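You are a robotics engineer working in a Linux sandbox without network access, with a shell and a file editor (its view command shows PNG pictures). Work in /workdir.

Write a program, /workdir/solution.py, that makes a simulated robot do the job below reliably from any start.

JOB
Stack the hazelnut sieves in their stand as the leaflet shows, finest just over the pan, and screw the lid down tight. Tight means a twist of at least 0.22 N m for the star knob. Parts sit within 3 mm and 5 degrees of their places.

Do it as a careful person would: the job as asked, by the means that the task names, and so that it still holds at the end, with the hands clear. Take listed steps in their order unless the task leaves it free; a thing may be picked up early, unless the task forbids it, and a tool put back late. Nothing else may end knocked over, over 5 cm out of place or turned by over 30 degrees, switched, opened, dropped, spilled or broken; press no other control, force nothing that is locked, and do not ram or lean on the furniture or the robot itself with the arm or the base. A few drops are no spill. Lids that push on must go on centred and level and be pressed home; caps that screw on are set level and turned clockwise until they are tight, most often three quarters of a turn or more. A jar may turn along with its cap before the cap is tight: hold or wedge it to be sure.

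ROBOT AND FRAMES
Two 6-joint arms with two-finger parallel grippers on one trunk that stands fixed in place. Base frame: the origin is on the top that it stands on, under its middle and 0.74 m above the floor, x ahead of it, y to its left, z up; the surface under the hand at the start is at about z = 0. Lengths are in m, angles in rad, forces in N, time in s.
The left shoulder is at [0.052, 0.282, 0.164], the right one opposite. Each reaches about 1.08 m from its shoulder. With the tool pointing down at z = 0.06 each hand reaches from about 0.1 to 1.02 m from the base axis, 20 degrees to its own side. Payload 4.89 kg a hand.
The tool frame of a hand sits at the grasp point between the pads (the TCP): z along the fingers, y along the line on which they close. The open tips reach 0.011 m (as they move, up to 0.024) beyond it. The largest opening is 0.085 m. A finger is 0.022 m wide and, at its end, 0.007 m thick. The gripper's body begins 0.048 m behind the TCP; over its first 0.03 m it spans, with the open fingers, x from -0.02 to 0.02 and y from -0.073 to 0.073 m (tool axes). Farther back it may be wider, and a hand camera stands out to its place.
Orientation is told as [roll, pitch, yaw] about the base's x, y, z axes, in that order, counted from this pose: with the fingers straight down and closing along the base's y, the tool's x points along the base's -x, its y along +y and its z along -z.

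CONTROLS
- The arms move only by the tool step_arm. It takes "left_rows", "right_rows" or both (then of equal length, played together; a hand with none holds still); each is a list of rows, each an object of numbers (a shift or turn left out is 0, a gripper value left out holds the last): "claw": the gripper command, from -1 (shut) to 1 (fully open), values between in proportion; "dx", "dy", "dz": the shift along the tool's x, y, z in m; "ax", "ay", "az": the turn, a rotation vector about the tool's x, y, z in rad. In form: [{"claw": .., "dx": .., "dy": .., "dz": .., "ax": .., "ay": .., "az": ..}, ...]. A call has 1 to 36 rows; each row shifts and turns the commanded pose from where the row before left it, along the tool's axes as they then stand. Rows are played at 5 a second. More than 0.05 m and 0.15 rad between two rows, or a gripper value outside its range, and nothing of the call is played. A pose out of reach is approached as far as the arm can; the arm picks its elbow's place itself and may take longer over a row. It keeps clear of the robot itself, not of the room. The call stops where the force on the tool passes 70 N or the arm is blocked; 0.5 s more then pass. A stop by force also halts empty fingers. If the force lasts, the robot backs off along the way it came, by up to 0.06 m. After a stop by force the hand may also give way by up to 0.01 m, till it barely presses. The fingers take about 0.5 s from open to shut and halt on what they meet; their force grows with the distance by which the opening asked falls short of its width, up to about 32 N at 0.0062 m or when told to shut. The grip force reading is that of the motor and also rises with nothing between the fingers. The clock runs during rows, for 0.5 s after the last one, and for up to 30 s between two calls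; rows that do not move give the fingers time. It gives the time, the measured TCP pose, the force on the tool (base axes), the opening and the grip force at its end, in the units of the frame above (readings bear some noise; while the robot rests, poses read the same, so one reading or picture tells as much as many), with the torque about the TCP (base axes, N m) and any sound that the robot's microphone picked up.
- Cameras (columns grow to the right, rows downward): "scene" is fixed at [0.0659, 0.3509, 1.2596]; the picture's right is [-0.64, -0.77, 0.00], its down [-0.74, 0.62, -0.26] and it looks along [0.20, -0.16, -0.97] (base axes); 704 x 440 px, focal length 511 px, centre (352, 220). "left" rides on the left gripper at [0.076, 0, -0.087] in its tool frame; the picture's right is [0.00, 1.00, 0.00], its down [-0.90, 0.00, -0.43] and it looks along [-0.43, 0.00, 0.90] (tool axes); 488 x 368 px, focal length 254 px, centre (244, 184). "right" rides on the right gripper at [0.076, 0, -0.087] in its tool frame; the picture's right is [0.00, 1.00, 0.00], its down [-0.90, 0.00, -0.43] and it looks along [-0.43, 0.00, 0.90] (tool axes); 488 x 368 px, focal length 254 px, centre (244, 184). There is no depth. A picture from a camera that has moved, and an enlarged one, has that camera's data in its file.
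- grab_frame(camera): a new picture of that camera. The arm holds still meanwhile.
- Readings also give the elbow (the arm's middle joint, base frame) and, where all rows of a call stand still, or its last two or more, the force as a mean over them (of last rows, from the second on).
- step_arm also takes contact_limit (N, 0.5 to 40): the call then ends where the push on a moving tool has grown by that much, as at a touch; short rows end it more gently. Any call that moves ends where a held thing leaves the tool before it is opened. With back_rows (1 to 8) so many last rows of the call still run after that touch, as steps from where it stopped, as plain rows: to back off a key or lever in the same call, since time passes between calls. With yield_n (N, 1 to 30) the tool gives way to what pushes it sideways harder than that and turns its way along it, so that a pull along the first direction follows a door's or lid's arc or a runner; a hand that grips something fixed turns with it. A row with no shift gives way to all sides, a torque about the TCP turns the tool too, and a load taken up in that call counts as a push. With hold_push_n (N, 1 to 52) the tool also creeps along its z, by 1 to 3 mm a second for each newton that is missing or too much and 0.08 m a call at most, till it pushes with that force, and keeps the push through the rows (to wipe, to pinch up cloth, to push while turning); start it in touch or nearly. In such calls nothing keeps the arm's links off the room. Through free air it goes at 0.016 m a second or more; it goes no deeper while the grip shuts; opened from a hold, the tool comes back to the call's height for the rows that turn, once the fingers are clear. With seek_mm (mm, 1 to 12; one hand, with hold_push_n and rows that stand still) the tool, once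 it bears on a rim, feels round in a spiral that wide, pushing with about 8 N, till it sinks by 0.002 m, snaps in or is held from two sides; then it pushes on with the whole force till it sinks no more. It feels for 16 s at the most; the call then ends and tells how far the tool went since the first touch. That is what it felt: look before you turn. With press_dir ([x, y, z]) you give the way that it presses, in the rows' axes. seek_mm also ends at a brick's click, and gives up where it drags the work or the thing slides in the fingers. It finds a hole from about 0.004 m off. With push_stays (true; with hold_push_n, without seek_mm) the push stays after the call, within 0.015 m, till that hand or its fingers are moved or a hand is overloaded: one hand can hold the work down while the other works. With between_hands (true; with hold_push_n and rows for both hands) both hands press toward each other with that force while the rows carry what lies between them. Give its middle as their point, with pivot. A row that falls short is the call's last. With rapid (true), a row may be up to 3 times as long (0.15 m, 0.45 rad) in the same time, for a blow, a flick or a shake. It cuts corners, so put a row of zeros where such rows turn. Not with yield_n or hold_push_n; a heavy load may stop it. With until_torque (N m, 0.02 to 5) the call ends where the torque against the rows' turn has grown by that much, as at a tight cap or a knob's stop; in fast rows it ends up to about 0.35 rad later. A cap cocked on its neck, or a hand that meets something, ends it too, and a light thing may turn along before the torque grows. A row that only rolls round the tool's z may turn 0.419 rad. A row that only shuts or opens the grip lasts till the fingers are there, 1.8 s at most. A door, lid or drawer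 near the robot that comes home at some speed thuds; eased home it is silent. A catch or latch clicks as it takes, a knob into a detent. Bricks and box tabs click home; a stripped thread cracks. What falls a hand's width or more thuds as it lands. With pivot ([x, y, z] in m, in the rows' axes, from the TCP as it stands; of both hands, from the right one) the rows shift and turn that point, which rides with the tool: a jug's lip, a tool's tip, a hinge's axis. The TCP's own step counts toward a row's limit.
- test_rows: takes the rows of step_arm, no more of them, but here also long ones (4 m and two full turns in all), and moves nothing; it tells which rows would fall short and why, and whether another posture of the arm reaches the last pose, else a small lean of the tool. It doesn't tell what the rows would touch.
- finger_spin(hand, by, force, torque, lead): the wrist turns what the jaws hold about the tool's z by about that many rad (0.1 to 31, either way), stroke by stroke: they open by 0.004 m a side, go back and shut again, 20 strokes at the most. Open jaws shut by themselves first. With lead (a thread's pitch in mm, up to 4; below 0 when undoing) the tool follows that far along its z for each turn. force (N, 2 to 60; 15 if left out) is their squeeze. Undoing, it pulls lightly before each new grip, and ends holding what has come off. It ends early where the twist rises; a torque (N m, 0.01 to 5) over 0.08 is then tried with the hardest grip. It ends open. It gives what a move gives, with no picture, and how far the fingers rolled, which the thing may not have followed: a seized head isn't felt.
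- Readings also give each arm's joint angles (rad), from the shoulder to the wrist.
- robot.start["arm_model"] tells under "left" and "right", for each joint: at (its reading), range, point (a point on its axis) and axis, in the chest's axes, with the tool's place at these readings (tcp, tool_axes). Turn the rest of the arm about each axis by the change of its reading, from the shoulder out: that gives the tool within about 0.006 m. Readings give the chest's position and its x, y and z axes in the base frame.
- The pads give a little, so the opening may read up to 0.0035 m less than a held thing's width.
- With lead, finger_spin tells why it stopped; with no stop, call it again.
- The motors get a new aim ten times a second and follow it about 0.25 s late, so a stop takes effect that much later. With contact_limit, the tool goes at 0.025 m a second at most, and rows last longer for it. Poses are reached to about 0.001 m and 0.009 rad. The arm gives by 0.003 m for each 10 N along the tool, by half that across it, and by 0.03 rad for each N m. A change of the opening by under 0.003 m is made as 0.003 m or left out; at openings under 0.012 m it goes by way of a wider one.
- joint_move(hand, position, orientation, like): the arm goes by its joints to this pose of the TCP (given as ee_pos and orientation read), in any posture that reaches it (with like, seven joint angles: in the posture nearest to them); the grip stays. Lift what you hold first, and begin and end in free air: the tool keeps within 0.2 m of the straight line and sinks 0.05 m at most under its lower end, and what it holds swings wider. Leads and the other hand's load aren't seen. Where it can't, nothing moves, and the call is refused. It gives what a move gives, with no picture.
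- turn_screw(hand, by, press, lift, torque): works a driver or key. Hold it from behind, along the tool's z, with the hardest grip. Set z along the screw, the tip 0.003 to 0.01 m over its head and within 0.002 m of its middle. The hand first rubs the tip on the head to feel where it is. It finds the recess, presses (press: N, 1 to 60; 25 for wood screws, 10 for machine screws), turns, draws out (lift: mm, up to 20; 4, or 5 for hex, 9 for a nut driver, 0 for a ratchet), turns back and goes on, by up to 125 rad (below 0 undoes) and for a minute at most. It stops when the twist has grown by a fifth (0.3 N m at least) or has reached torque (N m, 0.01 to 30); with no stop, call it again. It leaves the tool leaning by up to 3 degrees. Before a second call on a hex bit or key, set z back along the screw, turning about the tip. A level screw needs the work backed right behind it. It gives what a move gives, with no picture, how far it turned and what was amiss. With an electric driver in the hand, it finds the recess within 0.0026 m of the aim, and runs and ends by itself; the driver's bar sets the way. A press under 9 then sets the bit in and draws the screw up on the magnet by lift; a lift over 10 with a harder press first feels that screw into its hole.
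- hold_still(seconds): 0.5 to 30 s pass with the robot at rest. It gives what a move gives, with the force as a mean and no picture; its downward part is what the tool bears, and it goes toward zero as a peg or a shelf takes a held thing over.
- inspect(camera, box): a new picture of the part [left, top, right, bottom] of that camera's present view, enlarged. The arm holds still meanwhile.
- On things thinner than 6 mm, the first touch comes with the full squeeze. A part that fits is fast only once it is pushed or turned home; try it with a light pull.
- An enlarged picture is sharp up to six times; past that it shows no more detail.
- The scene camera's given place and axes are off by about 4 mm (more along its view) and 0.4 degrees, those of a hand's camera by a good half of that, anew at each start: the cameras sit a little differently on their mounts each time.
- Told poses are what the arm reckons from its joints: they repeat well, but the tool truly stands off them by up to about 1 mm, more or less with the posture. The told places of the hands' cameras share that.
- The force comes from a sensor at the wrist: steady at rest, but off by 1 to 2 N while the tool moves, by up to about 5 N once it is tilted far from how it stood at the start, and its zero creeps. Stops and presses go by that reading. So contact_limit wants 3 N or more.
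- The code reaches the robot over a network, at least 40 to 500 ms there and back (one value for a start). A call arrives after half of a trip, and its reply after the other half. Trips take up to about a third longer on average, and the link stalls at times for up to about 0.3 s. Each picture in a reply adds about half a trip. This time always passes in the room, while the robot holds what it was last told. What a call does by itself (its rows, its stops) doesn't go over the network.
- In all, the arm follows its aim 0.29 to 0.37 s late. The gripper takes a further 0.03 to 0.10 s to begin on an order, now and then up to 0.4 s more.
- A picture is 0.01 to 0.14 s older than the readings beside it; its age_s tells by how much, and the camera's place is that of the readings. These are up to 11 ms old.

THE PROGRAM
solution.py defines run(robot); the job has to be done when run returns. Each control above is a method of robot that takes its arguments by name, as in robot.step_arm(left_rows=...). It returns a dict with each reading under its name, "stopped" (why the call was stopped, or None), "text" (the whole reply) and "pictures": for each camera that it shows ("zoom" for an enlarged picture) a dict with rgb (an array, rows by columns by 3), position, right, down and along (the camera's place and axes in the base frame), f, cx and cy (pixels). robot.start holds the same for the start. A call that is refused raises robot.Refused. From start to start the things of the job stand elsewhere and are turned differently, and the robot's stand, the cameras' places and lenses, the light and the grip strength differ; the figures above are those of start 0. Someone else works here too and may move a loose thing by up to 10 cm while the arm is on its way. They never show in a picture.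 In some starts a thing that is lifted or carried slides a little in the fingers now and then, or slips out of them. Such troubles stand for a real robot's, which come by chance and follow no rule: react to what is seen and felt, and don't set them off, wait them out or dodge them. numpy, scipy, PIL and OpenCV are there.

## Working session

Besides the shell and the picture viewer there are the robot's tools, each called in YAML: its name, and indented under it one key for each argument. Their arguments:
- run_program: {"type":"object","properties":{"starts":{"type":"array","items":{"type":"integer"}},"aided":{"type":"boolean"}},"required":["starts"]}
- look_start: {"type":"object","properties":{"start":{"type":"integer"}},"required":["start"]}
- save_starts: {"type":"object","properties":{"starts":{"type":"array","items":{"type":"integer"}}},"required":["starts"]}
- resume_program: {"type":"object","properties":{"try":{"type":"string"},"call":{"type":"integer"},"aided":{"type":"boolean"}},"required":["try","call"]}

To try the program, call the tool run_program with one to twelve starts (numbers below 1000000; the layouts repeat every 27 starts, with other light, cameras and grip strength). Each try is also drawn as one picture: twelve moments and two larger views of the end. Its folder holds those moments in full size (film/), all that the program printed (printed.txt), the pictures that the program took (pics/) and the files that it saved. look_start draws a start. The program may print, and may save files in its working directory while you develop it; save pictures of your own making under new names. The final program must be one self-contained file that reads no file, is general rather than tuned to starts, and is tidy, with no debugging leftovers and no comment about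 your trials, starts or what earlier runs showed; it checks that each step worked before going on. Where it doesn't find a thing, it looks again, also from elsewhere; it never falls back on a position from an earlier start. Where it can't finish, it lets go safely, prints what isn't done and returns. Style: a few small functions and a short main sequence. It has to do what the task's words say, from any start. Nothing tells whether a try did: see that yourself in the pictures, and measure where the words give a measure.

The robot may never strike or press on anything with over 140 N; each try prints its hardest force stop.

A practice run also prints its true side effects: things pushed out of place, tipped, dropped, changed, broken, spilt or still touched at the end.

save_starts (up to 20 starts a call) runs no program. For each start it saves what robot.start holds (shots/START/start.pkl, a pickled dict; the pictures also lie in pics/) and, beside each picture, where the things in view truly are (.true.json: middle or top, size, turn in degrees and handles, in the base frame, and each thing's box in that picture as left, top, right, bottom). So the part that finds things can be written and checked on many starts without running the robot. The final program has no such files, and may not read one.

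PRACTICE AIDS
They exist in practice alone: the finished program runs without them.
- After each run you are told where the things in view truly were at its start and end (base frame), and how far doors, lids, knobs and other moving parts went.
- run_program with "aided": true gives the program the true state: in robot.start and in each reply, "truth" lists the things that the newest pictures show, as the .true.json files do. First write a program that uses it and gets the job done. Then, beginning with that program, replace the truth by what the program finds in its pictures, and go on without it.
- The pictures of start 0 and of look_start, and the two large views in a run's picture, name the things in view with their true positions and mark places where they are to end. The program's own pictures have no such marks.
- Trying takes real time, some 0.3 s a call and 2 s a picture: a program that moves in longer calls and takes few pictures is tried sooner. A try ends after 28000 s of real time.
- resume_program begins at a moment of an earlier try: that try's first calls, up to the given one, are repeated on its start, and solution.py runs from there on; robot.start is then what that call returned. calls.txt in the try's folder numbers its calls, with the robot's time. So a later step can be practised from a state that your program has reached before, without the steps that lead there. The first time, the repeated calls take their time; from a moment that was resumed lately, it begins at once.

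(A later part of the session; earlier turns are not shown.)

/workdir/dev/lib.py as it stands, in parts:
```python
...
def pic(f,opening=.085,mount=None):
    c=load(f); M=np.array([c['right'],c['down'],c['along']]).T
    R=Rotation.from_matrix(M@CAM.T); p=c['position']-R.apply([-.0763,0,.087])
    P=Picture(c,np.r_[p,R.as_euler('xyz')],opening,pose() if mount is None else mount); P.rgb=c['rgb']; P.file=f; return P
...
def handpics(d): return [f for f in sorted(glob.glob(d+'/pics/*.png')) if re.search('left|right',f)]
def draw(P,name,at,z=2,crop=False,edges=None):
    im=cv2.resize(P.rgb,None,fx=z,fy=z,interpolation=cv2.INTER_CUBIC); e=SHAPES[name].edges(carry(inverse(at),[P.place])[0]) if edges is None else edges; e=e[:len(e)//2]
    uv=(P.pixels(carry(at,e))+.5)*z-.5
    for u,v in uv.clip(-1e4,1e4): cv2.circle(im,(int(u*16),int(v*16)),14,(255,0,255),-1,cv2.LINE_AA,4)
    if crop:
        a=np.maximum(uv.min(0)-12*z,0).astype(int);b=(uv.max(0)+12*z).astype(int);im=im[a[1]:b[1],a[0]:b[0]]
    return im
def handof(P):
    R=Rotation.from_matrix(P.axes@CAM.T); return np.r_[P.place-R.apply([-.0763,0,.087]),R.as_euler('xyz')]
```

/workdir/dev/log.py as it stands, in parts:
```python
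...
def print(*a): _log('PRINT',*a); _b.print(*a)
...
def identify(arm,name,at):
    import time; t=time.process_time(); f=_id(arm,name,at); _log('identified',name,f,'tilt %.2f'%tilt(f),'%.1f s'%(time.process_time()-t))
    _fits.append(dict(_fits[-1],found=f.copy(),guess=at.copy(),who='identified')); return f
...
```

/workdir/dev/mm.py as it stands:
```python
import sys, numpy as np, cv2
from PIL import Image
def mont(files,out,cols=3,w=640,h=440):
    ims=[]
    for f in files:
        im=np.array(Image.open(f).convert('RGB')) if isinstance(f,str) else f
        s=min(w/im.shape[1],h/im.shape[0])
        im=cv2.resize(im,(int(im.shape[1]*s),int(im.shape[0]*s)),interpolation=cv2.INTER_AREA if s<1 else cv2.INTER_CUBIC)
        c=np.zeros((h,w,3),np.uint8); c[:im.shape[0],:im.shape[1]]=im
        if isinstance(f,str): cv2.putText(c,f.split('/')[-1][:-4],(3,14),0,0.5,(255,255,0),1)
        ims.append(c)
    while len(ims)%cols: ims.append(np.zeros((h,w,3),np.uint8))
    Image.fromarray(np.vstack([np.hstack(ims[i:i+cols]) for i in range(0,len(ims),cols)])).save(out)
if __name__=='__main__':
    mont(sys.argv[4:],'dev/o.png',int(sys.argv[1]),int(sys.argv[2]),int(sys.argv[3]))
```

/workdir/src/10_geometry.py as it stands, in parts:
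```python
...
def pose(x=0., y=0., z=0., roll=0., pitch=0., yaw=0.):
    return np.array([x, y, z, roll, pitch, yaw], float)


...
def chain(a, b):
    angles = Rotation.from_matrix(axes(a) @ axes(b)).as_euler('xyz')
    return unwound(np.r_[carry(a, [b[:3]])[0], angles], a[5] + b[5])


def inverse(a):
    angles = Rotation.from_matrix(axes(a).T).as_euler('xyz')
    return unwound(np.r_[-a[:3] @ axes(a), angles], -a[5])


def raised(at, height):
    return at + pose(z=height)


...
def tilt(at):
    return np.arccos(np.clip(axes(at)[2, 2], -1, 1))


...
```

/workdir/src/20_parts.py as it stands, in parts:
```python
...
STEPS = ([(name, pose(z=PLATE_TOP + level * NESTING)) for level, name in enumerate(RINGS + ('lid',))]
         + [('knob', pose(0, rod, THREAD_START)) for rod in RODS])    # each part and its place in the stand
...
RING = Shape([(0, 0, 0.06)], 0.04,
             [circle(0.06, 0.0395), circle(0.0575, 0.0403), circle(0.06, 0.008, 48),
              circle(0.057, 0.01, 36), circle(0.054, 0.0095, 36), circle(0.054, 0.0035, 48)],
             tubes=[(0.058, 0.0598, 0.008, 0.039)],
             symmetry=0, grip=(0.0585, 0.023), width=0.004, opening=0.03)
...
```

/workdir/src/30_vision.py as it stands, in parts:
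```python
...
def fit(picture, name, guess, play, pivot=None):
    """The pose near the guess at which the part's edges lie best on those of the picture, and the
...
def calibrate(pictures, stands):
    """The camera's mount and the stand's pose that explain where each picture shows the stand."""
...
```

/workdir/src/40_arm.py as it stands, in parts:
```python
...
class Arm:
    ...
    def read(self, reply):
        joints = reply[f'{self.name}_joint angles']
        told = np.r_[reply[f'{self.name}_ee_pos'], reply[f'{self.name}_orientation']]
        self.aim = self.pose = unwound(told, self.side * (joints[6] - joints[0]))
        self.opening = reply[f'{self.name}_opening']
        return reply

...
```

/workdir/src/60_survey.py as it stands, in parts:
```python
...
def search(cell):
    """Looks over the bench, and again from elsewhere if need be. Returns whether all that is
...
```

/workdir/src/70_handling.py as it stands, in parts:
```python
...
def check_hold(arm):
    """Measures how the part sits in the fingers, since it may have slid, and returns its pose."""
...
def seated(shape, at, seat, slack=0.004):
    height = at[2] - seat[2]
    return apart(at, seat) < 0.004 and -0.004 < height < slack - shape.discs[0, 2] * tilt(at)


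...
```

View /workdir/dev/o.png

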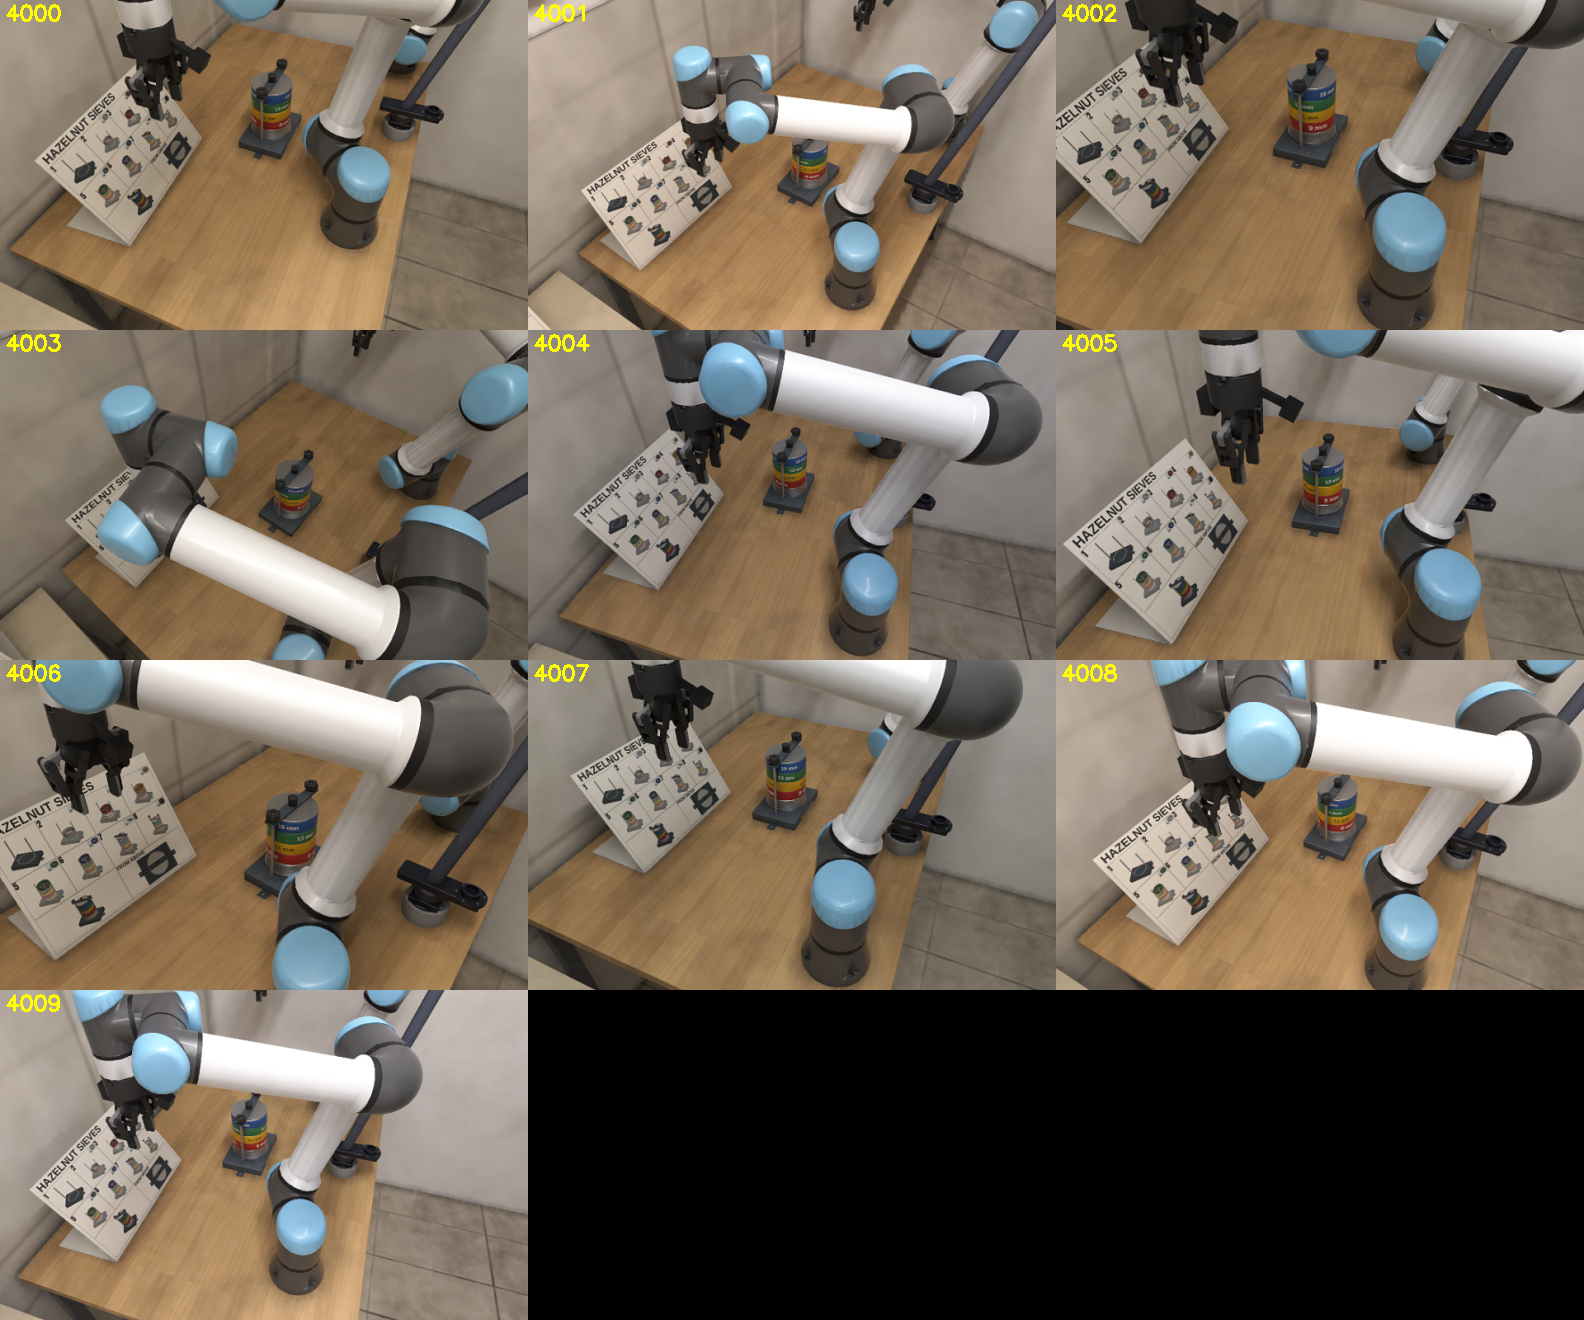

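```bash
cd /workdir; cat > dev/t76.py <<'E'
import pickle,warnings,sys; warnings.simplefilter('ignore')
exec(open('dev/lib.py').read())
for f in sorted(glob.glob('src/[4-8]*.py')): exec(open(f).read())
num=lambda f:int(re.search(r'(\d+)_',f.split('/')[-1]).group(1))
ims=[]
for D,S,side,name,level,at,ns in (('runs/063_start4000',(.38,.17),'right','red',1,(.271,-.292),(92,99,101,105,107,111,114,118)),
                                  ('runs/063_start4005',(.38,.02),'right','red',1,(.574,-.018),(123,130,132,135,138,142,144,149)),
                                  ('runs/061_start3001',(.38,.17),'left','yellow',2,(.406,.683),(162,168,170,174,176,180,182,187))):
    FS=sorted(handpics(D),key=num)
    ps=[pic(f,.03) for f in FS[6:14] if side in f]
    mount,stand=calibrate(ps,[fit(p,'stand',pose(*S),pose(.012,.012,.008,yaw=.05))[0] for p in ps])
    def P(n,o): return pic([f for f in FS if num(f)==n][0],o,mount)
    class A: pass
    arm=A(); arm.load=name; arm.look=lambda:cur
    cur=P(ns[0],.03); a=identify(arm,name,pose(*at))
    cur=P(ns[1],.004); arm.pose=handof(cur); arm.bias=0; arm.held=arm.gripped=chain(inverse(arm.pose),a); arm.bias=check_hold(arm)[2]-a[2]
    seat=chain(stand,STEPS[level][1]); print(D,'stand',stand[:2],'part',a[:2],'bias %.4f'%arm.bias,'gripped',arm.gripped)
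    for n in ns[2:]:
        cur=P(n,.004); arm.pose=handof(cur); f=check_hold(arm)
        print('  ',n,'hand z %.4f'%arm.pose[2],'off mm',((f-seat)[:3]*1000).round(1),'tilt %.3f'%tilt(f),'held',arm.held[:5],'rigid z %.1f'%((chain(arm.pose,arm.gripped)-seat)[2]*1000),seated(RING,f,seat,.003))
        if n in (ns[5],ns[7]): ims.append(draw(cur,name,raised(f,arm.bias),z=1.3))
cv2.imwrite('dev/o.png',np.vstack([np.hstack(ims[i::2]) for i in (0,1)])[...,::-1])
E
python3 dev/t76.py
```

```text
runs/063_start4000 stand [0.3801 0.1696] part [ 0.2716 -0.2918] bias -0.0020 gripped [-0.      0.06   -0.0364  0.0015  0.0024 -1.8311]
   101 hand z 0.1061 off mm [-107.7 -461.3    7.2] tilt 0.005 held [-0.0001  0.0595 -0.0365  0.0048  0.0032] rigid z 7.3 False
   105 hand z 0.3011 off mm [ -0.3  -0.4 202.2] tilt 0.003 held [ 0.      0.0599 -0.0369  0.0075  0.0039] rigid z 202.7 False
   107 hand z 0.1340 off mm [-0.2  0.5 34.6] tilt 0.011 held [ 0.0001  0.06   -0.0371  0.0095  0.0046] rigid z 35.3 False
   111 hand z 0.1063 off mm [0.5 0.5 7.3] tilt 0.003 held [ 0.0001  0.06   -0.0369  0.0096  0.0026] rigid z 7.7 False
   114 hand z 0.1340 off mm [-0.5 -0.2 35.1] tilt 0.002 held [ 0.0001  0.06   -0.037   0.0079  0.0018] rigid z 35.7 False
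   118 hand z 0.1064 off mm [-0.   0.1  7.5] tilt 0.002 held [ 0.0001  0.06   -0.037   0.0076  0.0022] rigid z 8.1 False
runs/063_start4005 stand [0.3802 0.0192] part [ 0.5753 -0.0184] bias -0.0015 gripped [-0.0014  0.0592 -0.035  -0.0005 -0.0004 -0.265 ]
   132 hand z 0.1046 off mm [196.  -38.1   7.5] tilt 0.002 held [-0.0005  0.0587 -0.035  -0.0007 -0.0005] rigid z 7.5 False
   135 hand z 0.2985 off mm [ -0.   -1.5 201.6] tilt 0.007 held [-0.0002  0.0591 -0.0354 -0.0012 -0.0029] rigid z 202.0 False
   138 hand z 0.1314 off mm [-0.3 -0.9 34. ] tilt 0.007 held [-0.0003  0.0591 -0.0354 -0.0004 -0.0043] rigid z 34.4 False
   142 hand z 0.1029 off mm [-0.1 -0.7  5.6] tilt 0.004 held [-0.0002  0.0592 -0.0353  0.0001 -0.002 ] rigid z 6.0 False
   144 hand z 0.1323 off mm [ 0.5 -0.9 34.7] tilt 0.006 held [-0.0002  0.0592 -0.0353  0.0002 -0.0046] rigid z 35.0 False
   149 hand z 0.1026 off mm [ 0.8 -0.9  5.3] tilt 0.007 held [-0.0003  0.0588 -0.035   0.0003 -0.0002] rigid z 5.4 False
runs/061_start3001 stand [0.3805 0.1699] part [0.4074 0.6821] bias -0.0011 gripped [-0.0026  0.0609 -0.0348 -0.0007  0.0033 -0.7822]
   170 hand z 0.1053 off mm [ 28.8 510.7 -24. ] tilt 0.004 held [-0.001   0.0585 -0.035  -0.0011  0.003 ] rigid z -23.8 False
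   174 hand z 0.2990 off mm [ -0.1  -1.4 169.1] tilt 0.014 held [-0.0004  0.0599 -0.0362  0.0015 -0.0088] rigid z 170.4 False
   176 hand z 0.1652 off mm [ 1.7 -0.2 35.3] tilt 0.004 held [-0.0005  0.0597 -0.0361  0.0013 -0.01  ] rigid z 36.6 False
   180 hand z 0.1353 off mm [ 2. -1.  6.] tilt 0.008 held [-0.0008  0.0586 -0.0351 -0.0004  0.0031] rigid z 6.3 False
   182 hand z 0.1649 off mm [ 0.3  0.  35.4] tilt 0.007 held [-0.0007  0.0593 -0.0358  0.0013 -0.0006] rigid z 36.5 False
   187 hand z 0.1368 off mm [ 3.4 -1.2  7.6] tilt 0.013 held [-0.0009  0.0586 -0.0352 -0.0007  0.003 ] rigid z 8.0 False
```

View /workdir/dev/o.png

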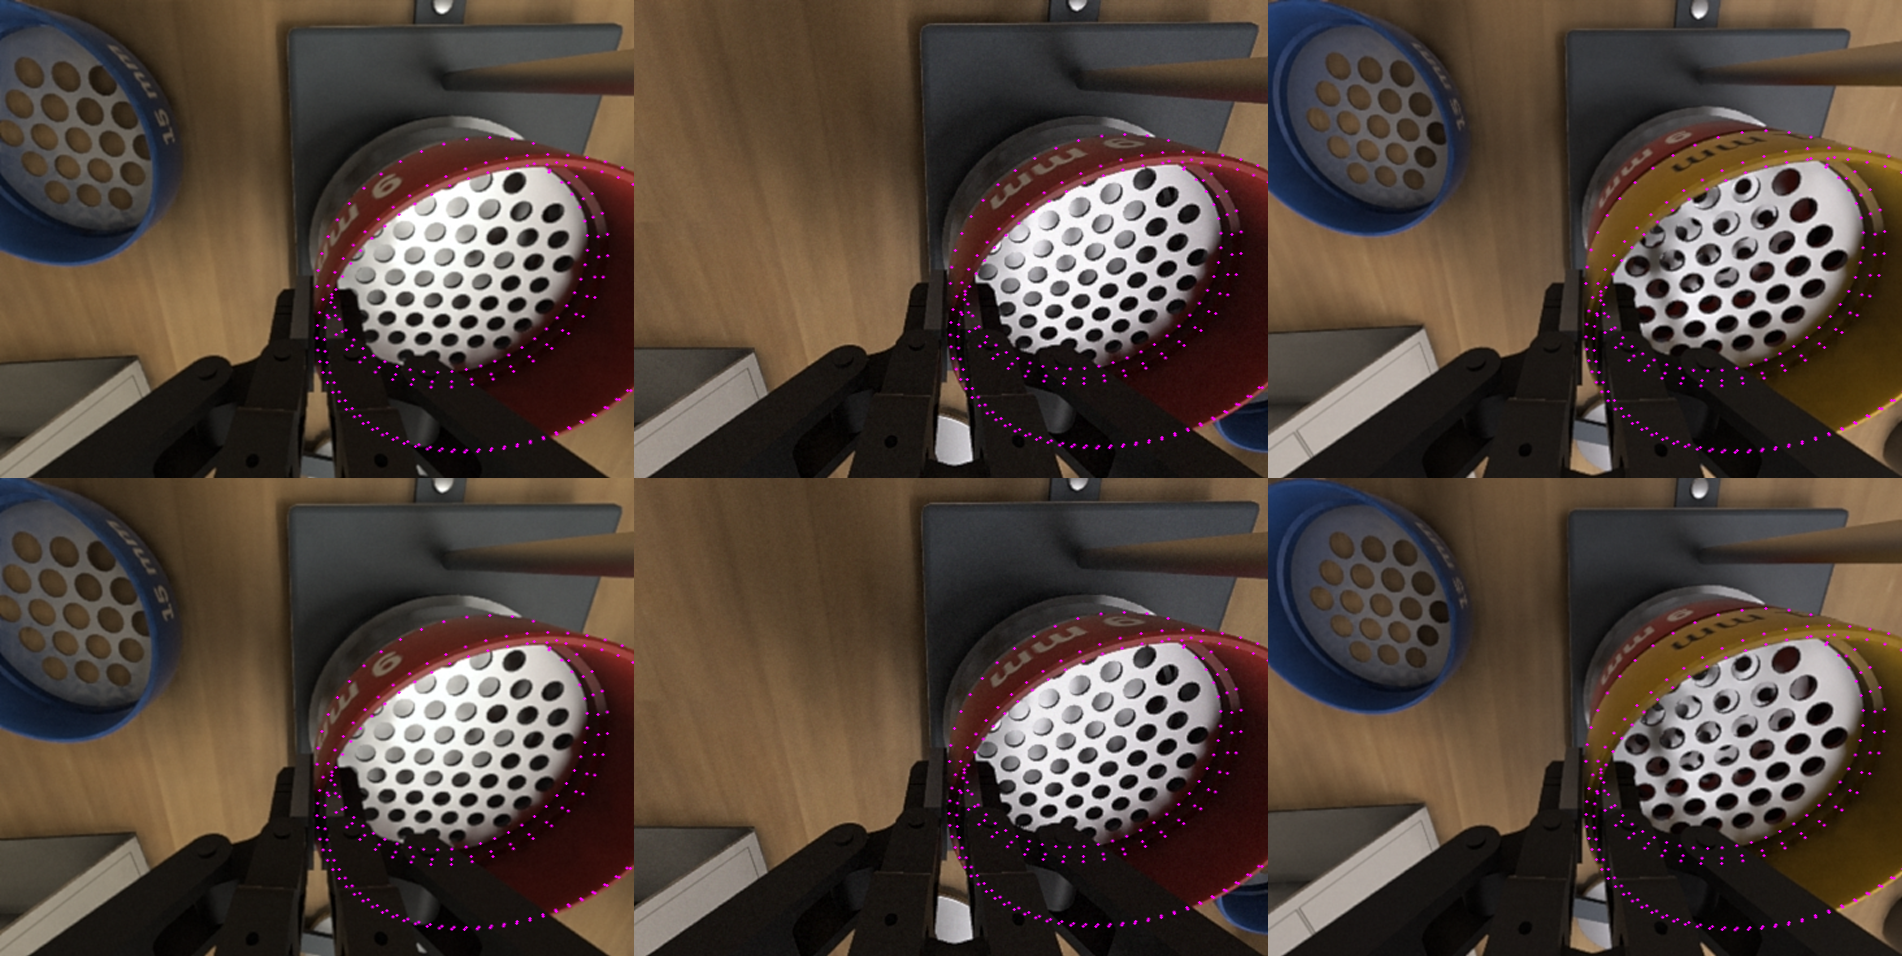

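run_program:
  starts: [4010,4011,4012,4013,4014,4015,4016,4017,4018]

```text
start 4010: the program ran to its end; ended at 878 s after 333 calls; force stops 0; side effects: none; picture: runs/064_start4010/film.png
truly, at the start (base frame, m): sieve pan middle [0.553, -0.419, 0.02], turned 65.0 degrees; red sieve middle [0.5, -0.092, 0.02], turned 118.0 degrees; yellow sieve middle [0.244, 0.432, 0.02], turned 178.0 degrees; green sieve middle [0.236, -0.193, 0.02], turned 172.0 degrees; blue sieve middle [0.143, 0.177, 0.02], turned -79.0 degrees; sieve lid middle [0.401, 0.222, 0.019], turned 64.0 degrees; star knob middle [0.209, -0.075, 0.01], turned 5.0 degrees; leaflet middle [0.651, 0.397, 0.133], turned -94.0 degrees
truly, at the end (base frame, m): sieve pan middle [0.33, 0.02, 0.05], turned 158.0 degrees; red sieve middle [0.33, 0.02, 0.082], turned 179.0 degrees; yellow sieve middle [0.33, 0.02, 0.114], turned 42.0 degrees; green sieve middle [0.329, 0.02, 0.146], turned -142.0 degrees; blue sieve middle [0.33, 0.02, 0.178], turned -90.0 degrees; sieve lid middle [0.33, 0.02, 0.209], turned 90.0 degrees; star knob middle [0.33, -0.058, 0.216], turned 3.0 degrees; star knob middle [0.33, 0.098, 0.216], turned 17.0 degrees; leaflet middle [0.651, 0.397, 0.133], turned -94.0 degrees
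Trouble at step 5: the left arm did not arrive: stopped in row 11 (left hand): the force on the tool changed by as much as was asked; the commanded pose now lies on the row's line, as far along as the tool got.
The sieves are stacked and the lid is tight.

start 4011: the program ran to its end; ended at 870 s after 307 calls; force stops 0; side effects: none; picture: runs/064_start4011/film.png
truly, at the start (base frame, m): sieve pan middle [0.5, -0.393, 0.02], turned 178.0 degrees; red sieve middle [0.526, -0.219, 0.02], turned 31.0 degrees; yellow sieve middle [0.336, 0.525, 0.02], turned -154.0 degrees; green sieve middle [0.221, -0.214, 0.02], turned -88.0 degrees; blue sieve middle [0.248, 0.1, 0.02], turned 12.0 degrees; sieve lid middle [0.479, 0.238, 0.019], turned 80.0 degrees; star knob middle [0.36, -0.174, 0.01], turned -130.0 degrees; star knob middle [0.234, -0.008, 0.01], turned 180.0 degrees; leaflet middle [0.691, 0.296, 0.133], turned -90.0 degrees
truly, at the end (base frame, m): sieve pan middle [0.379, 0.02, 0.05], turned -106.0 degrees; red sieve middle [0.38, 0.02, 0.082], turned 103.0 degrees; yellow sieve middle [0.38, 0.019, 0.114], turned 101.0 degrees; green sieve middle [0.38, 0.02, 0.146], turned -11.0 degrees; blue sieve middle [0.38, 0.02, 0.178], turned -6.0 degrees; sieve lid middle [0.38, 0.021, 0.209], turned 90.0 degrees; star knob middle [0.38, -0.058, 0.216], turned -99.0 degrees; star knob middle [0.38, 0.098, 0.216], turned 59.0 degrees
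The sieves are stacked and the lid is tight.

start 4012: the program ran to its end; ended at 1295 s after 597 calls; force stops 0; side effects: none; picture: runs/064_start4012/film.png
truly, at the start (base frame, m): sieve pan middle [0.401, -0.401, 0.02], turned 33.0 degrees; red sieve middle [0.515, -0.101, 0.02], turned 149.0 degrees; yellow sieve middle [0.392, 0.4, 0.02], turned 110.0 degrees; green sieve middle [0.065, -0.242, 0.02], turned 52.0 degrees; blue sieve middle [0.209, 0.133, 0.02], turned -135.0 degrees; sieve lid middle [0.412, 0.142, 0.019], turned 117.0 degrees; star knob middle [0.297, -0.2, 0.01], turned -172.0 degrees; star knob middle [0.308, -0.262, 0.01], turned -97.0 degrees; leaflet middle [0.661, 0.252, 0.133], turned -90.0 degrees
truly, at the end (base frame, m): sieve pan middle [0.33, -0.08, 0.05], turned 123.0 degrees; red sieve middle [0.329, -0.081, 0.082], turned -140.0 degrees; yellow sieve middle [0.329, -0.081, 0.114], turned 9.0 degrees; green sieve middle [0.328, -0.081, 0.146], turned 85.0 degrees; blue sieve middle [0.329, -0.08, 0.178], turned -138.0 degrees; sieve lid middle [0.329, -0.08, 0.209], turned -90.0 degrees; star knob middle [0.33, -0.158, 0.216], turned 11.0 degrees; star knob middle [0.33, -0.002, 0.216], turned -61.0 degrees; leaflet middle [0.661, 0.252, 0.133], turned -90.0 degrees
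Trouble at step 2: it is not where it was.
Trouble at step 4: it does not go down on its seat.
Trouble at step 4: it has slipped out of the fingers.
Trouble at step 6: it has slipped out of the fingers.
Trouble at step 6: it does not go down on its seat.
Trouble at step 6: it does not go down on its seat.
The sieves are stacked and the lid is tight.

start 4013: the program ran to its end; ended at 824 s after 321 calls; force stops 0; side effects: none; picture: runs/064_start4013/film.png
truly, at the start (base frame, m): sieve pan middle [0.486, -0.274, 0.02], turned 173.0 degrees; red sieve middle [0.539, -0.009, 0.02], turned -177.0 degrees; yellow sieve middle [0.344, 0.415, 0.02], turned -180.0 degrees; green sieve middle [0.073, -0.163, 0.02], turned 155.0 degrees; blue sieve middle [0.256, 0.168, 0.02], turned -73.0 degrees; sieve lid middle [0.483, 0.218, 0.019], turned -88.0 degrees; star knob middle [0.364, -0.362, 0.01], turned -66.0 degrees; star knob middle [0.22, -0.085, 0.01], turned -114.0 degrees; leaflet middle [0.7, 0.324, 0.133], turned -94.0 degrees
truly, at the end (base frame, m): sieve pan middle [0.38, -0.03, 0.05], turned -111.0 degrees; red sieve middle [0.38, -0.03, 0.082], turned -117.0 degrees; yellow sieve middle [0.381, -0.029, 0.114], turned 75.0 degrees; green sieve middle [0.38, -0.03, 0.146], turned 108.0 degrees; blue sieve middle [0.38, -0.03, 0.178], turned -90.0 degrees; sieve lid middle [0.38, -0.03, 0.209], turned -90.0 degrees; star knob middle [0.38, -0.108, 0.216], turned -50.0 degrees; star knob middle [0.38, 0.048, 0.216], turned -121.0 degrees; leaflet middle [0.7, 0.324, 0.133], turned -94.0 degrees
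The sieves are stacked and the lid is tight.

start 4014: the program ran to its end; ended at 881 s after 307 calls; force stops 0; side effects: none; picture: runs/064_start4014/film.png
truly, at the start (base frame, m): sieve pan middle [0.323, -0.181, 0.02], turned 79.0 degrees; red sieve middle [0.521, -0.005, 0.02], turned -60.0 degrees; yellow sieve middle [0.339, 0.474, 0.02], turned -51.0 degrees; green sieve middle [0.154, -0.047, 0.02], turned -165.0 degrees; blue sieve middle [0.142, 0.219, 0.02], turned -7.0 degrees; sieve lid middle [0.411, 0.257, 0.019], turned -70.0 degrees; star knob middle [0.32, -0.334, 0.01], turned -178.0 degrees; star knob middle [0.501, -0.22, 0.01], turned -24.0 degrees; leaflet middle [0.653, 0.346, 0.133], turned -90.0 degrees
truly, at the end (base frame, m): sieve pan middle [0.33, 0.02, 0.05], turned 124.0 degrees; red sieve middle [0.33, 0.02, 0.082], turned 2.0 degrees; yellow sieve middle [0.33, 0.021, 0.114], turned -169.0 degrees; green sieve middle [0.33, 0.021, 0.146], turned -136.0 degrees; blue sieve middle [0.33, 0.021, 0.178], turned -35.0 degrees; sieve lid middle [0.33, 0.021, 0.209], turned -90.0 degrees; star knob middle [0.33, 0.098, 0.216], turned -170.0 degrees; star knob middle [0.33, -0.058, 0.216], turned -52.0 degrees; leaflet middle [0.653, 0.346, 0.133], turned -90.0 degrees
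The sieves are stacked and the lid is tight.

start 4015: the program ran to its end; ended at 976 s after 321 calls; force stops 0; side effects: none; picture: runs/064_start4015/film.png
truly, at the start (base frame, m): sieve pan middle [0.672, -0.388, 0.02], turned 100.0 degrees; red sieve middle [0.58, -0.123, 0.02], turned 134.0 degrees; yellow sieve middle [0.29, 0.373, 0.02], turned -108.0 degrees; green sieve middle [0.238, -0.24, 0.02], turned 118.0 degrees; blue sieve middle [0.246, 0.149, 0.02], turned 34.0 degrees; sieve lid middle [0.473, 0.222, 0.019], turned -111.0 degrees; star knob middle [0.413, -0.197, 0.01], turned 20.0 degrees; leaflet middle [0.706, 0.293, 0.133], turned -88.0 degrees
truly, at the end (base frame, m): sieve pan middle [0.38, -0.03, 0.05], turned 176.0 degrees; red sieve middle [0.38, -0.03, 0.082], turned -166.0 degrees; yellow sieve middle [0.38, -0.03, 0.114], turned 88.0 degrees; green sieve middle [0.38, -0.03, 0.146], turned -154.0 degrees; blue sieve middle [0.379, -0.03, 0.178], turned 17.0 degrees; sieve lid middle [0.38, -0.031, 0.209], turned -90.0 degrees; star knob middle [0.38, -0.108, 0.216], turned -58.0 degrees; star knob middle [0.38, 0.048, 0.216], turned 108.0 degrees; leaflet middle [0.706, 0.293, 0.133], turned -88.0 degrees
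The sieves are stacked and the lid is tight.

start 4016: the program ran to its end; ended at 958 s after 307 calls; force stops 0; side effects: none; picture: runs/064_start4016/film.png
truly, at the start (base frame, m): sieve pan middle [0.538, -0.262, 0.02], turned 141.0 degrees; red sieve middle [0.16, -0.028, 0.02], turned -47.0 degrees; yellow sieve middle [0.315, 0.523, 0.02], turned -96.0 degrees; green sieve middle [0.259, -0.237, 0.02], turned -27.0 degrees; blue sieve middle [0.303, 0.288, 0.02], turned -17.0 degrees; sieve lid middle [0.503, 0.249, 0.019], turned -86.0 degrees; star knob middle [0.217, -0.359, 0.01], turned -71.0 degrees; star knob middle [0.548, -0.09, 0.01], turned -146.0 degrees; leaflet middle [0.712, 0.354, 0.133], turned -89.0 degrees
truly, at the end (base frame, m): sieve pan middle [0.38, 0.07, 0.05], turned -145.0 degrees; red sieve middle [0.38, 0.071, 0.082], turned -1.0 degrees; yellow sieve middle [0.38, 0.071, 0.114], turned 129.0 degrees; green sieve middle [0.379, 0.071, 0.146], turned 47.0 degrees; blue sieve middle [0.38, 0.07, 0.178], turned -58.0 degrees; sieve lid middle [0.38, 0.071, 0.209], turned -90.0 degrees; star knob middle [0.38, -0.008, 0.216], turned -119.0 degrees; star knob middle [0.38, 0.148, 0.216], turned -173.0 degrees
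The sieves are stacked and the lid is tight.

start 4017: the program ran to its end; ended at 829 s after 303 calls; force stops 0; side effects: none; picture: runs/064_start4017/film.png
truly, at the start (base frame, m): sieve pan middle [0.525, -0.264, 0.02], turned 107.0 degrees; red sieve middle [0.521, -0.088, 0.02], turned -150.0 degrees; yellow sieve middle [0.274, 0.363, 0.02], turned -128.0 degrees; green sieve middle [0.209, -0.074, 0.02], turned -87.0 degrees; blue sieve middle [0.194, 0.12, 0.02], turned 3.0 degrees; sieve lid middle [0.492, 0.253, 0.019], turned -113.0 degrees; star knob middle [0.301, -0.311, 0.01], turned -14.0 degrees; star knob middle [0.377, -0.166, 0.01], turned -116.0 degrees; leaflet middle [0.705, 0.39, 0.133], turned -93.0 degrees
truly, at the end (base frame, m): sieve pan middle [0.38, 0.07, 0.05], turned -177.0 degrees; red sieve middle [0.379, 0.07, 0.082], turned -74.0 degrees; yellow sieve middle [0.379, 0.071, 0.114], turned 144.0 degrees; green sieve middle [0.379, 0.071, 0.146], turned -147.0 degrees; blue sieve middle [0.379, 0.071, 0.178], turned 3.0 degrees; sieve lid middle [0.38, 0.071, 0.209], turned -90.0 degrees; star knob middle [0.38, -0.008, 0.216], turned 9.0 degrees; star knob middle [0.38, 0.148, 0.216], turned -111.0 degrees; leaflet middle [0.705, 0.39, 0.133], turned -93.0 degrees
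The sieves are stacked and the lid is tight.

start 4018: the program ran to its end; ended at 901 s after 326 calls; force stops 0; side effects: none; picture: runs/064_start4018/film.png
truly, at the start (base frame, m): sieve pan middle [0.557, -0.259, 0.02], turned -100.0 degrees; red sieve middle [0.517, -0.017, 0.02], turned -177.0 degrees; yellow sieve middle [0.442, 0.614, 0.02], turned 34.0 degrees; green sieve middle [0.244, -0.066, 0.02], turned 46.0 degrees; blue sieve middle [0.257, 0.389, 0.02], turned -139.0 degrees; sieve lid middle [0.514, 0.292, 0.019], turned -93.0 degrees; star knob middle [0.253, 0.088, 0.01], turned 109.0 degrees
truly, at the end (base frame, m): sieve pan middle [0.38, 0.17, 0.05], turned -11.0 degrees; red sieve middle [0.381, 0.17, 0.082], turned -162.0 degrees; yellow sieve middle [0.381, 0.17, 0.114], turned 92.0 degrees; green sieve middle [0.382, 0.17, 0.146], turned -12.0 degrees; blue sieve middle [0.381, 0.171, 0.178], turned 131.0 degrees; sieve lid middle [0.381, 0.17, 0.209], turned -90.0 degrees; star knob middle [0.38, 0.248, 0.216], turned 140.0 degrees; star knob middle [0.38, 0.092, 0.216], turned 36.0 degrees
Trouble at step 1: it is not where it was.
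The sieves are stacked and the lid is tight.
```

```bash
cd /workdir; md5sum solution.py good_063.py
```

```text
bf1e0639a3f1157b003f265b79c1de53  solution.py
bf1e0639a3f1157b003f265b79c1de53  good_063.py
```

run_program:
  starts: [4019,4020,4021,4022,4023,4024,4025,4026]

```text
start 4019: the program ran to its end; ended at 1006 s after 367 calls; force stops 0; side effects: none; picture: runs/065_start4019/film.png
truly, at the start (base frame, m): sieve pan middle [0.497, -0.349, 0.02], turned 62.0 degrees; red sieve middle [0.639, -0.117, 0.02], turned 5.0 degrees; yellow sieve middle [0.25, 0.426, 0.02], turned -164.0 degrees; green sieve middle [0.327, -0.21, 0.02], turned 99.0 degrees; blue sieve middle [0.218, -0.028, 0.02], turned -19.0 degrees; sieve lid middle [0.299, 0.243, 0.019], turned 25.0 degrees; star knob middle [0.323, -0.393, 0.01], turned -102.0 degrees; star knob middle [0.413, -0.085, 0.01], turned -23.0 degrees
truly, at the end (base frame, m): sieve pan middle [0.38, 0.07, 0.05], turned 156.0 degrees; red sieve middle [0.38, 0.07, 0.082], turned 65.0 degrees; yellow sieve middle [0.38, 0.07, 0.114], turned 58.0 degrees; green sieve middle [0.381, 0.069, 0.146], turned -171.0 degrees; blue sieve middle [0.38, 0.069, 0.178], turned -18.0 degrees; sieve lid middle [0.38, 0.07, 0.209], turned 90.0 degrees; star knob middle [0.38, -0.008, 0.216], turned -104.0 degrees; star knob middle [0.38, 0.148, 0.216], turned -99.0 degrees; leaflet middle [0.674, 0.389, 0.133], turned -96.0 degrees
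Trouble at step 1: it is not where it was.
Trouble at step 7: the right arm did not arrive: it fell short.
The sieves are stacked and the lid is tight.

start 4020: the program ran to its end; ended at 896 s after 305 calls; force stops 0; side effects: none; picture: runs/065_start4020/film.png
truly, at the start (base frame, m): sieve pan middle [0.513, -0.409, 0.02], turned 141.0 degrees; red sieve middle [0.209, -0.291, 0.02], turned -163.0 degrees; yellow sieve middle [0.463, 0.332, 0.02], turned -60.0 degrees; green sieve middle [0.229, -0.518, 0.02], turned 137.0 degrees; blue sieve middle [0.228, 0.141, 0.02], turned -58.0 degrees; sieve lid middle [0.461, 0.121, 0.019], turned -85.0 degrees; star knob middle [0.499, -0.212, 0.01], turned 19.0 degrees; star knob middle [0.409, -0.578, 0.01], turned 126.0 degrees; leaflet middle [0.694, 0.199, 0.133], turned -94.0 degrees
truly, at the end (base frame, m): sieve pan middle [0.38, -0.13, 0.05], turned -143.0 degrees; red sieve middle [0.379, -0.13, 0.082], turned -73.0 degrees; yellow sieve middle [0.38, -0.129, 0.114], turned -169.0 degrees; green sieve middle [0.379, -0.129, 0.146], turned 151.0 degrees; blue sieve middle [0.379, -0.129, 0.178], turned -77.0 degrees; sieve lid middle [0.379, -0.129, 0.209], turned -90.0 degrees; star knob middle [0.38, -0.208, 0.216], turned -17.0 degrees; star knob middle [0.38, -0.052, 0.216], turned 178.0 degrees; leaflet middle [0.694, 0.199, 0.133], turned -94.0 degrees
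The sieves are stacked and the lid is tight.

start 4021: the program ran to its end; ended at 913 s after 305 calls; force stops 0; side effects: none; picture: runs/065_start4021/film.png
truly, at the start (base frame, m): sieve pan middle [0.471, -0.291, 0.02], turned -158.0 degrees; red sieve middle [0.516, -0.098, 0.02], turned 176.0 degrees; yellow sieve middle [0.349, 0.424, 0.02], turned 18.0 degrees; green sieve middle [0.255, -0.253, 0.02], turned 72.0 degrees; blue sieve middle [0.139, 0.085, 0.02], turned 114.0 degrees; sieve lid middle [0.416, 0.209, 0.019], turned -103.0 degrees; star knob middle [0.205, -0.135, 0.01], turned 53.0 degrees; leaflet middle [0.648, 0.298, 0.133], turned -94.0 degrees
truly, at the end (base frame, m): sieve pan middle [0.33, -0.03, 0.05], turned -97.0 degrees; red sieve middle [0.329, -0.03, 0.082], turned -124.0 degrees; yellow sieve middle [0.329, -0.03, 0.114], turned -85.0 degrees; green sieve middle [0.329, -0.03, 0.146], turned 147.0 degrees; blue sieve middle [0.329, -0.03, 0.178], turned 100.0 degrees; sieve lid middle [0.33, -0.029, 0.209], turned -90.0 degrees; star knob middle [0.33, 0.048, 0.216], turned 10.0 degrees; star knob middle [0.33, -0.108, 0.216], turned -142.0 degrees; leaflet middle [0.648, 0.298, 0.133], turned -94.0 degrees
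The sieves are stacked and the lid is tight.

start 4022: the program ran to its end; ended at 1079 s after 360 calls; force stops 0; side effects: none; picture: runs/065_start4022/film.png
truly, at the start (base frame, m): sieve pan middle [0.631, -0.09, 0.02], turned 149.0 degrees; red sieve middle [0.618, 0.134, 0.02], turned -79.0 degrees; yellow sieve middle [0.269, 0.336, 0.02], turned -80.0 degrees; green sieve middle [0.186, -0.1, 0.02], turned 141.0 degrees; blue sieve middle [0.247, 0.146, 0.02], turned 47.0 degrees; sieve lid middle [0.369, 0.534, 0.019], turned 157.0 degrees; star knob middle [0.356, -0.054, 0.01], turned 29.0 degrees; star knob middle [0.337, -0.293, 0.01], turned 130.0 degrees; leaflet middle [0.622, 0.564, 0.133], turned -91.0 degrees
truly, at the end (base frame, m): sieve pan middle [0.381, 0.17, 0.05], turned 15.0 degrees; red sieve middle [0.381, 0.17, 0.082], turned -3.0 degrees; yellow sieve middle [0.381, 0.169, 0.114], turned -35.0 degrees; green sieve middle [0.381, 0.169, 0.146], turned -115.0 degrees; blue sieve middle [0.381, 0.17, 0.178], turned 47.0 degrees; sieve lid middle [0.38, 0.17, 0.209], turned 90.0 degrees; star knob middle [0.38, 0.248, 0.216], turned 23.0 degrees; star knob middle [0.38, 0.092, 0.216], turned 91.0 degrees; leaflet middle [0.622, 0.564, 0.133], turned -91.0 degrees
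Trouble at step 3: it does not go down on its seat.
The sieves are stacked and the lid is tight.

start 4023: the program ran to its end; ended at 896 s after 333 calls; force stops 0; side effects: none; picture: runs/065_start4023/film.png
truly, at the start (base frame, m): sieve pan middle [0.574, -0.33, 0.02], turned -96.0 degrees; red sieve middle [0.582, -0.018, 0.02], turned -130.0 degrees; yellow sieve middle [0.373, 0.525, 0.02], turned 171.0 degrees; green sieve middle [0.236, -0.158, 0.02], turned -18.0 degrees; blue sieve middle [0.201, 0.294, 0.02], turned -142.0 degrees; sieve lid middle [0.501, 0.282, 0.019], turned -92.0 degrees; star knob middle [0.289, -0.374, 0.01], turned 140.0 degrees; star knob middle [0.441, -0.333, 0.01], turned 149.0 degrees
truly, at the end (base frame, m): sieve pan middle [0.38, 0.069, 0.05], turned -21.0 degrees; red sieve middle [0.38, 0.069, 0.082], turned -115.0 degrees; yellow sieve middle [0.381, 0.069, 0.114], turned 51.0 degrees; green sieve middle [0.381, 0.069, 0.146], turned 31.0 degrees; blue sieve middle [0.381, 0.07, 0.178], turned -156.0 degrees; sieve lid middle [0.381, 0.07, 0.209], turned -90.0 degrees; star knob middle [0.38, 0.148, 0.216], turned 112.0 degrees; star knob middle [0.38, -0.008, 0.216], turned -175.0 degrees; leaflet middle [0.703, 0.456, 0.133], turned -92.0 degrees
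Trouble at step 1: the right arm did not arrive: stopped in row 11 (right hand): the force on the tool changed by as much as was asked; the commanded pose now lies on the row's line, as far along as the tool got.
The sieves are stacked and the lid is tight.

start 4024: the program ran to its end; ended at 1007 s after 419 calls; force stops 0; side effects: none; picture: runs/065_start4024/film.png
truly, at the start (base frame, m): sieve pan middle [0.386, -0.251, 0.02], turned 176.0 degrees; red sieve middle [0.587, -0.186, 0.02], turned -32.0 degrees; yellow sieve middle [0.476, 0.435, 0.02], turned 87.0 degrees; green sieve middle [0.124, -0.149, 0.02], turned -24.0 degrees; blue sieve middle [0.275, 0.253, 0.02], turned 127.0 degrees; sieve lid middle [0.468, 0.205, 0.019], turned -86.0 degrees; star knob middle [0.35, -0.477, 0.01], turned 150.0 degrees; leaflet middle [0.7, 0.217, 0.133], turned -93.0 degrees
truly, at the end (base frame, m): sieve pan middle [0.38, -0.03, 0.05], turned -123.0 degrees; red sieve middle [0.38, -0.029, 0.082], turned 28.0 degrees; yellow sieve middle [0.38, -0.028, 0.114], turned -19.0 degrees; green sieve middle [0.381, -0.028, 0.146], turned -55.0 degrees; blue sieve middle [0.38, -0.029, 0.178], turned 21.0 degrees; sieve lid middle [0.381, -0.029, 0.209], turned -90.0 degrees; star knob middle [0.38, -0.108, 0.216], turned 179.0 degrees; star knob middle [0.38, 0.048, 0.216], turned -14.0 degrees
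Trouble at step 6: it does not go down on its seat.
Trouble at step 6: it does not go down on its seat.
The sieves are stacked and the lid is tight.

start 4025: the program ran to its end; ended at 866 s after 305 calls; force stops 0; side effects: none; picture: runs/065_start4025/film.png
truly, at the start (base frame, m): sieve pan middle [0.411, -0.39, 0.02], turned -28.0 degrees; red sieve middle [0.476, -0.195, 0.02], turned 134.0 degrees; yellow sieve middle [0.411, 0.426, 0.02], turned -166.0 degrees; green sieve middle [0.206, -0.349, 0.02], turned 62.0 degrees; sieve lid middle [0.409, 0.221, 0.019], turned 94.0 degrees; star knob middle [0.204, -0.142, 0.01], turned 22.0 degrees; star knob middle [0.26, -0.519, 0.01], turned -146.0 degrees; leaflet middle [0.661, 0.3, 0.133], turned -91.0 degrees
truly, at the end (base frame, m): sieve pan middle [0.33, -0.03, 0.05], turned 48.0 degrees; red sieve middle [0.33, -0.029, 0.082], turned -163.0 degrees; yellow sieve middle [0.33, -0.029, 0.114], turned 75.0 degrees; green sieve middle [0.329, -0.029, 0.146], turned 32.0 degrees; blue sieve middle [0.329, -0.029, 0.178], turned 174.0 degrees; sieve lid middle [0.329, -0.03, 0.209], turned 90.0 degrees; star knob middle [0.33, 0.048, 0.216], turned 12.0 degrees; star knob middle [0.33, -0.108, 0.216], turned -106.0 degrees; leaflet middle [0.661, 0.3, 0.133], turned -91.0 degrees
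The sieves are stacked and the lid is tight.

start 4026: the program ran to its end; ended at 865 s after 335 calls; force stops 0; side effects: none; picture: runs/065_start4026/film.png
truly, at the start (base frame, m): sieve pan middle [0.417, -0.563, 0.02], turned -7.0 degrees; red sieve middle [0.651, -0.251, 0.02], turned 111.0 degrees; yellow sieve middle [0.242, 0.288, 0.02], turned -94.0 degrees; green sieve middle [0.351, -0.361, 0.02], turned -69.0 degrees; blue sieve middle [0.166, -0.07, 0.02], turned 12.0 degrees; sieve lid middle [0.489, 0.149, 0.019], turned -83.0 degrees; star knob middle [0.21, -0.432, 0.01], turned 55.0 degrees; star knob middle [0.166, -0.53, 0.01], turned -38.0 degrees
truly, at the end (base frame, m): sieve pan middle [0.379, -0.13, 0.05], turned 99.0 degrees; red sieve middle [0.38, -0.13, 0.082], turned 172.0 degrees; yellow sieve middle [0.38, -0.13, 0.114], turned -154.0 degrees; green sieve middle [0.381, -0.131, 0.146], turned 7.0 degrees; blue sieve middle [0.38, -0.13, 0.178], turned 12.0 degrees; sieve lid middle [0.38, -0.13, 0.209], turned -90.0 degrees; star knob middle [0.38, -0.052, 0.216], turned 54.0 degrees; star knob middle [0.38, -0.208, 0.216], turned 166.0 degrees; leaflet middle [0.695, 0.199, 0.133], turned -94.0 degrees
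Trouble at step 3: it is not where it was.
The sieves are stacked and the lid is tight.
```

```bash
cd /workdir; md5sum solution.py runs/06[345]_*/solution.py | cut -c1-32 | sort | uniq -c; grep -nE "\bopen\(|pickle|truth|json|imwrite|start [0-9]|trial|TODO|debug" solution.py; awk 'length>110' solution.py | wc -l; grep -n "print(" solution.py | cut -c1-130; for k in "slipped" "does not go down" "not where it was" "force on the tool" "fell short"; do echo "$k: $(cat runs/06[345]_*/printed.txt | grep -c "$k") times in $(grep -l "$k" runs/06[345]_*/printed.txt | wc -l) tries"; done; echo "finished: $(grep -l 'lid is tight\.$' runs/06[345]_*/printed.txt | wc -l); not done: $(grep -lE 'Not done|may not be clear' runs/06[345]_*/printed.txt | wc -l)"; python3 - <<'E'
import glob,cv2,numpy as np
ims=[]
for d in sorted(glob.glob('runs/06[45]_*')):
    im=cv2.imread(sorted(glob.glob(d+'/film/*.png'))[-1]); im=cv2.resize(im,(384,240),interpolation=cv2.INTER_AREA)
    cv2.putText(im,d[-4:],(5,20),0,.6,(0,255,255),2); ims.append(im)
ims+= [ims[0]*0]*3
cv2.imwrite('dev/o.png',np.vstack([np.hstack(ims[i:i+4]) for i in range(0,20,4)]))
E
```

```text
     28 bf1e0639a3f1157b003f265b79c1de53
0
1013:            print(f'Trouble at step {step}: {trouble}.')
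1069:        print(f'The hands may not be clear: {trouble}.')
1081:        print('The sieves are stacked and the lid is tight.')
1084:        print(f'Not done: {trouble}. Not in the stand: {left_out}. The lid is not known to be tight.')
slipped: 4 times in 3 tries
does not go down: 8 times in 5 tries
not where it was: 8 times in 8 tries
force on the tool: 3 times in 3 tries
fell short: 1 times in 1 tries
finished: 27; not done: 0
```

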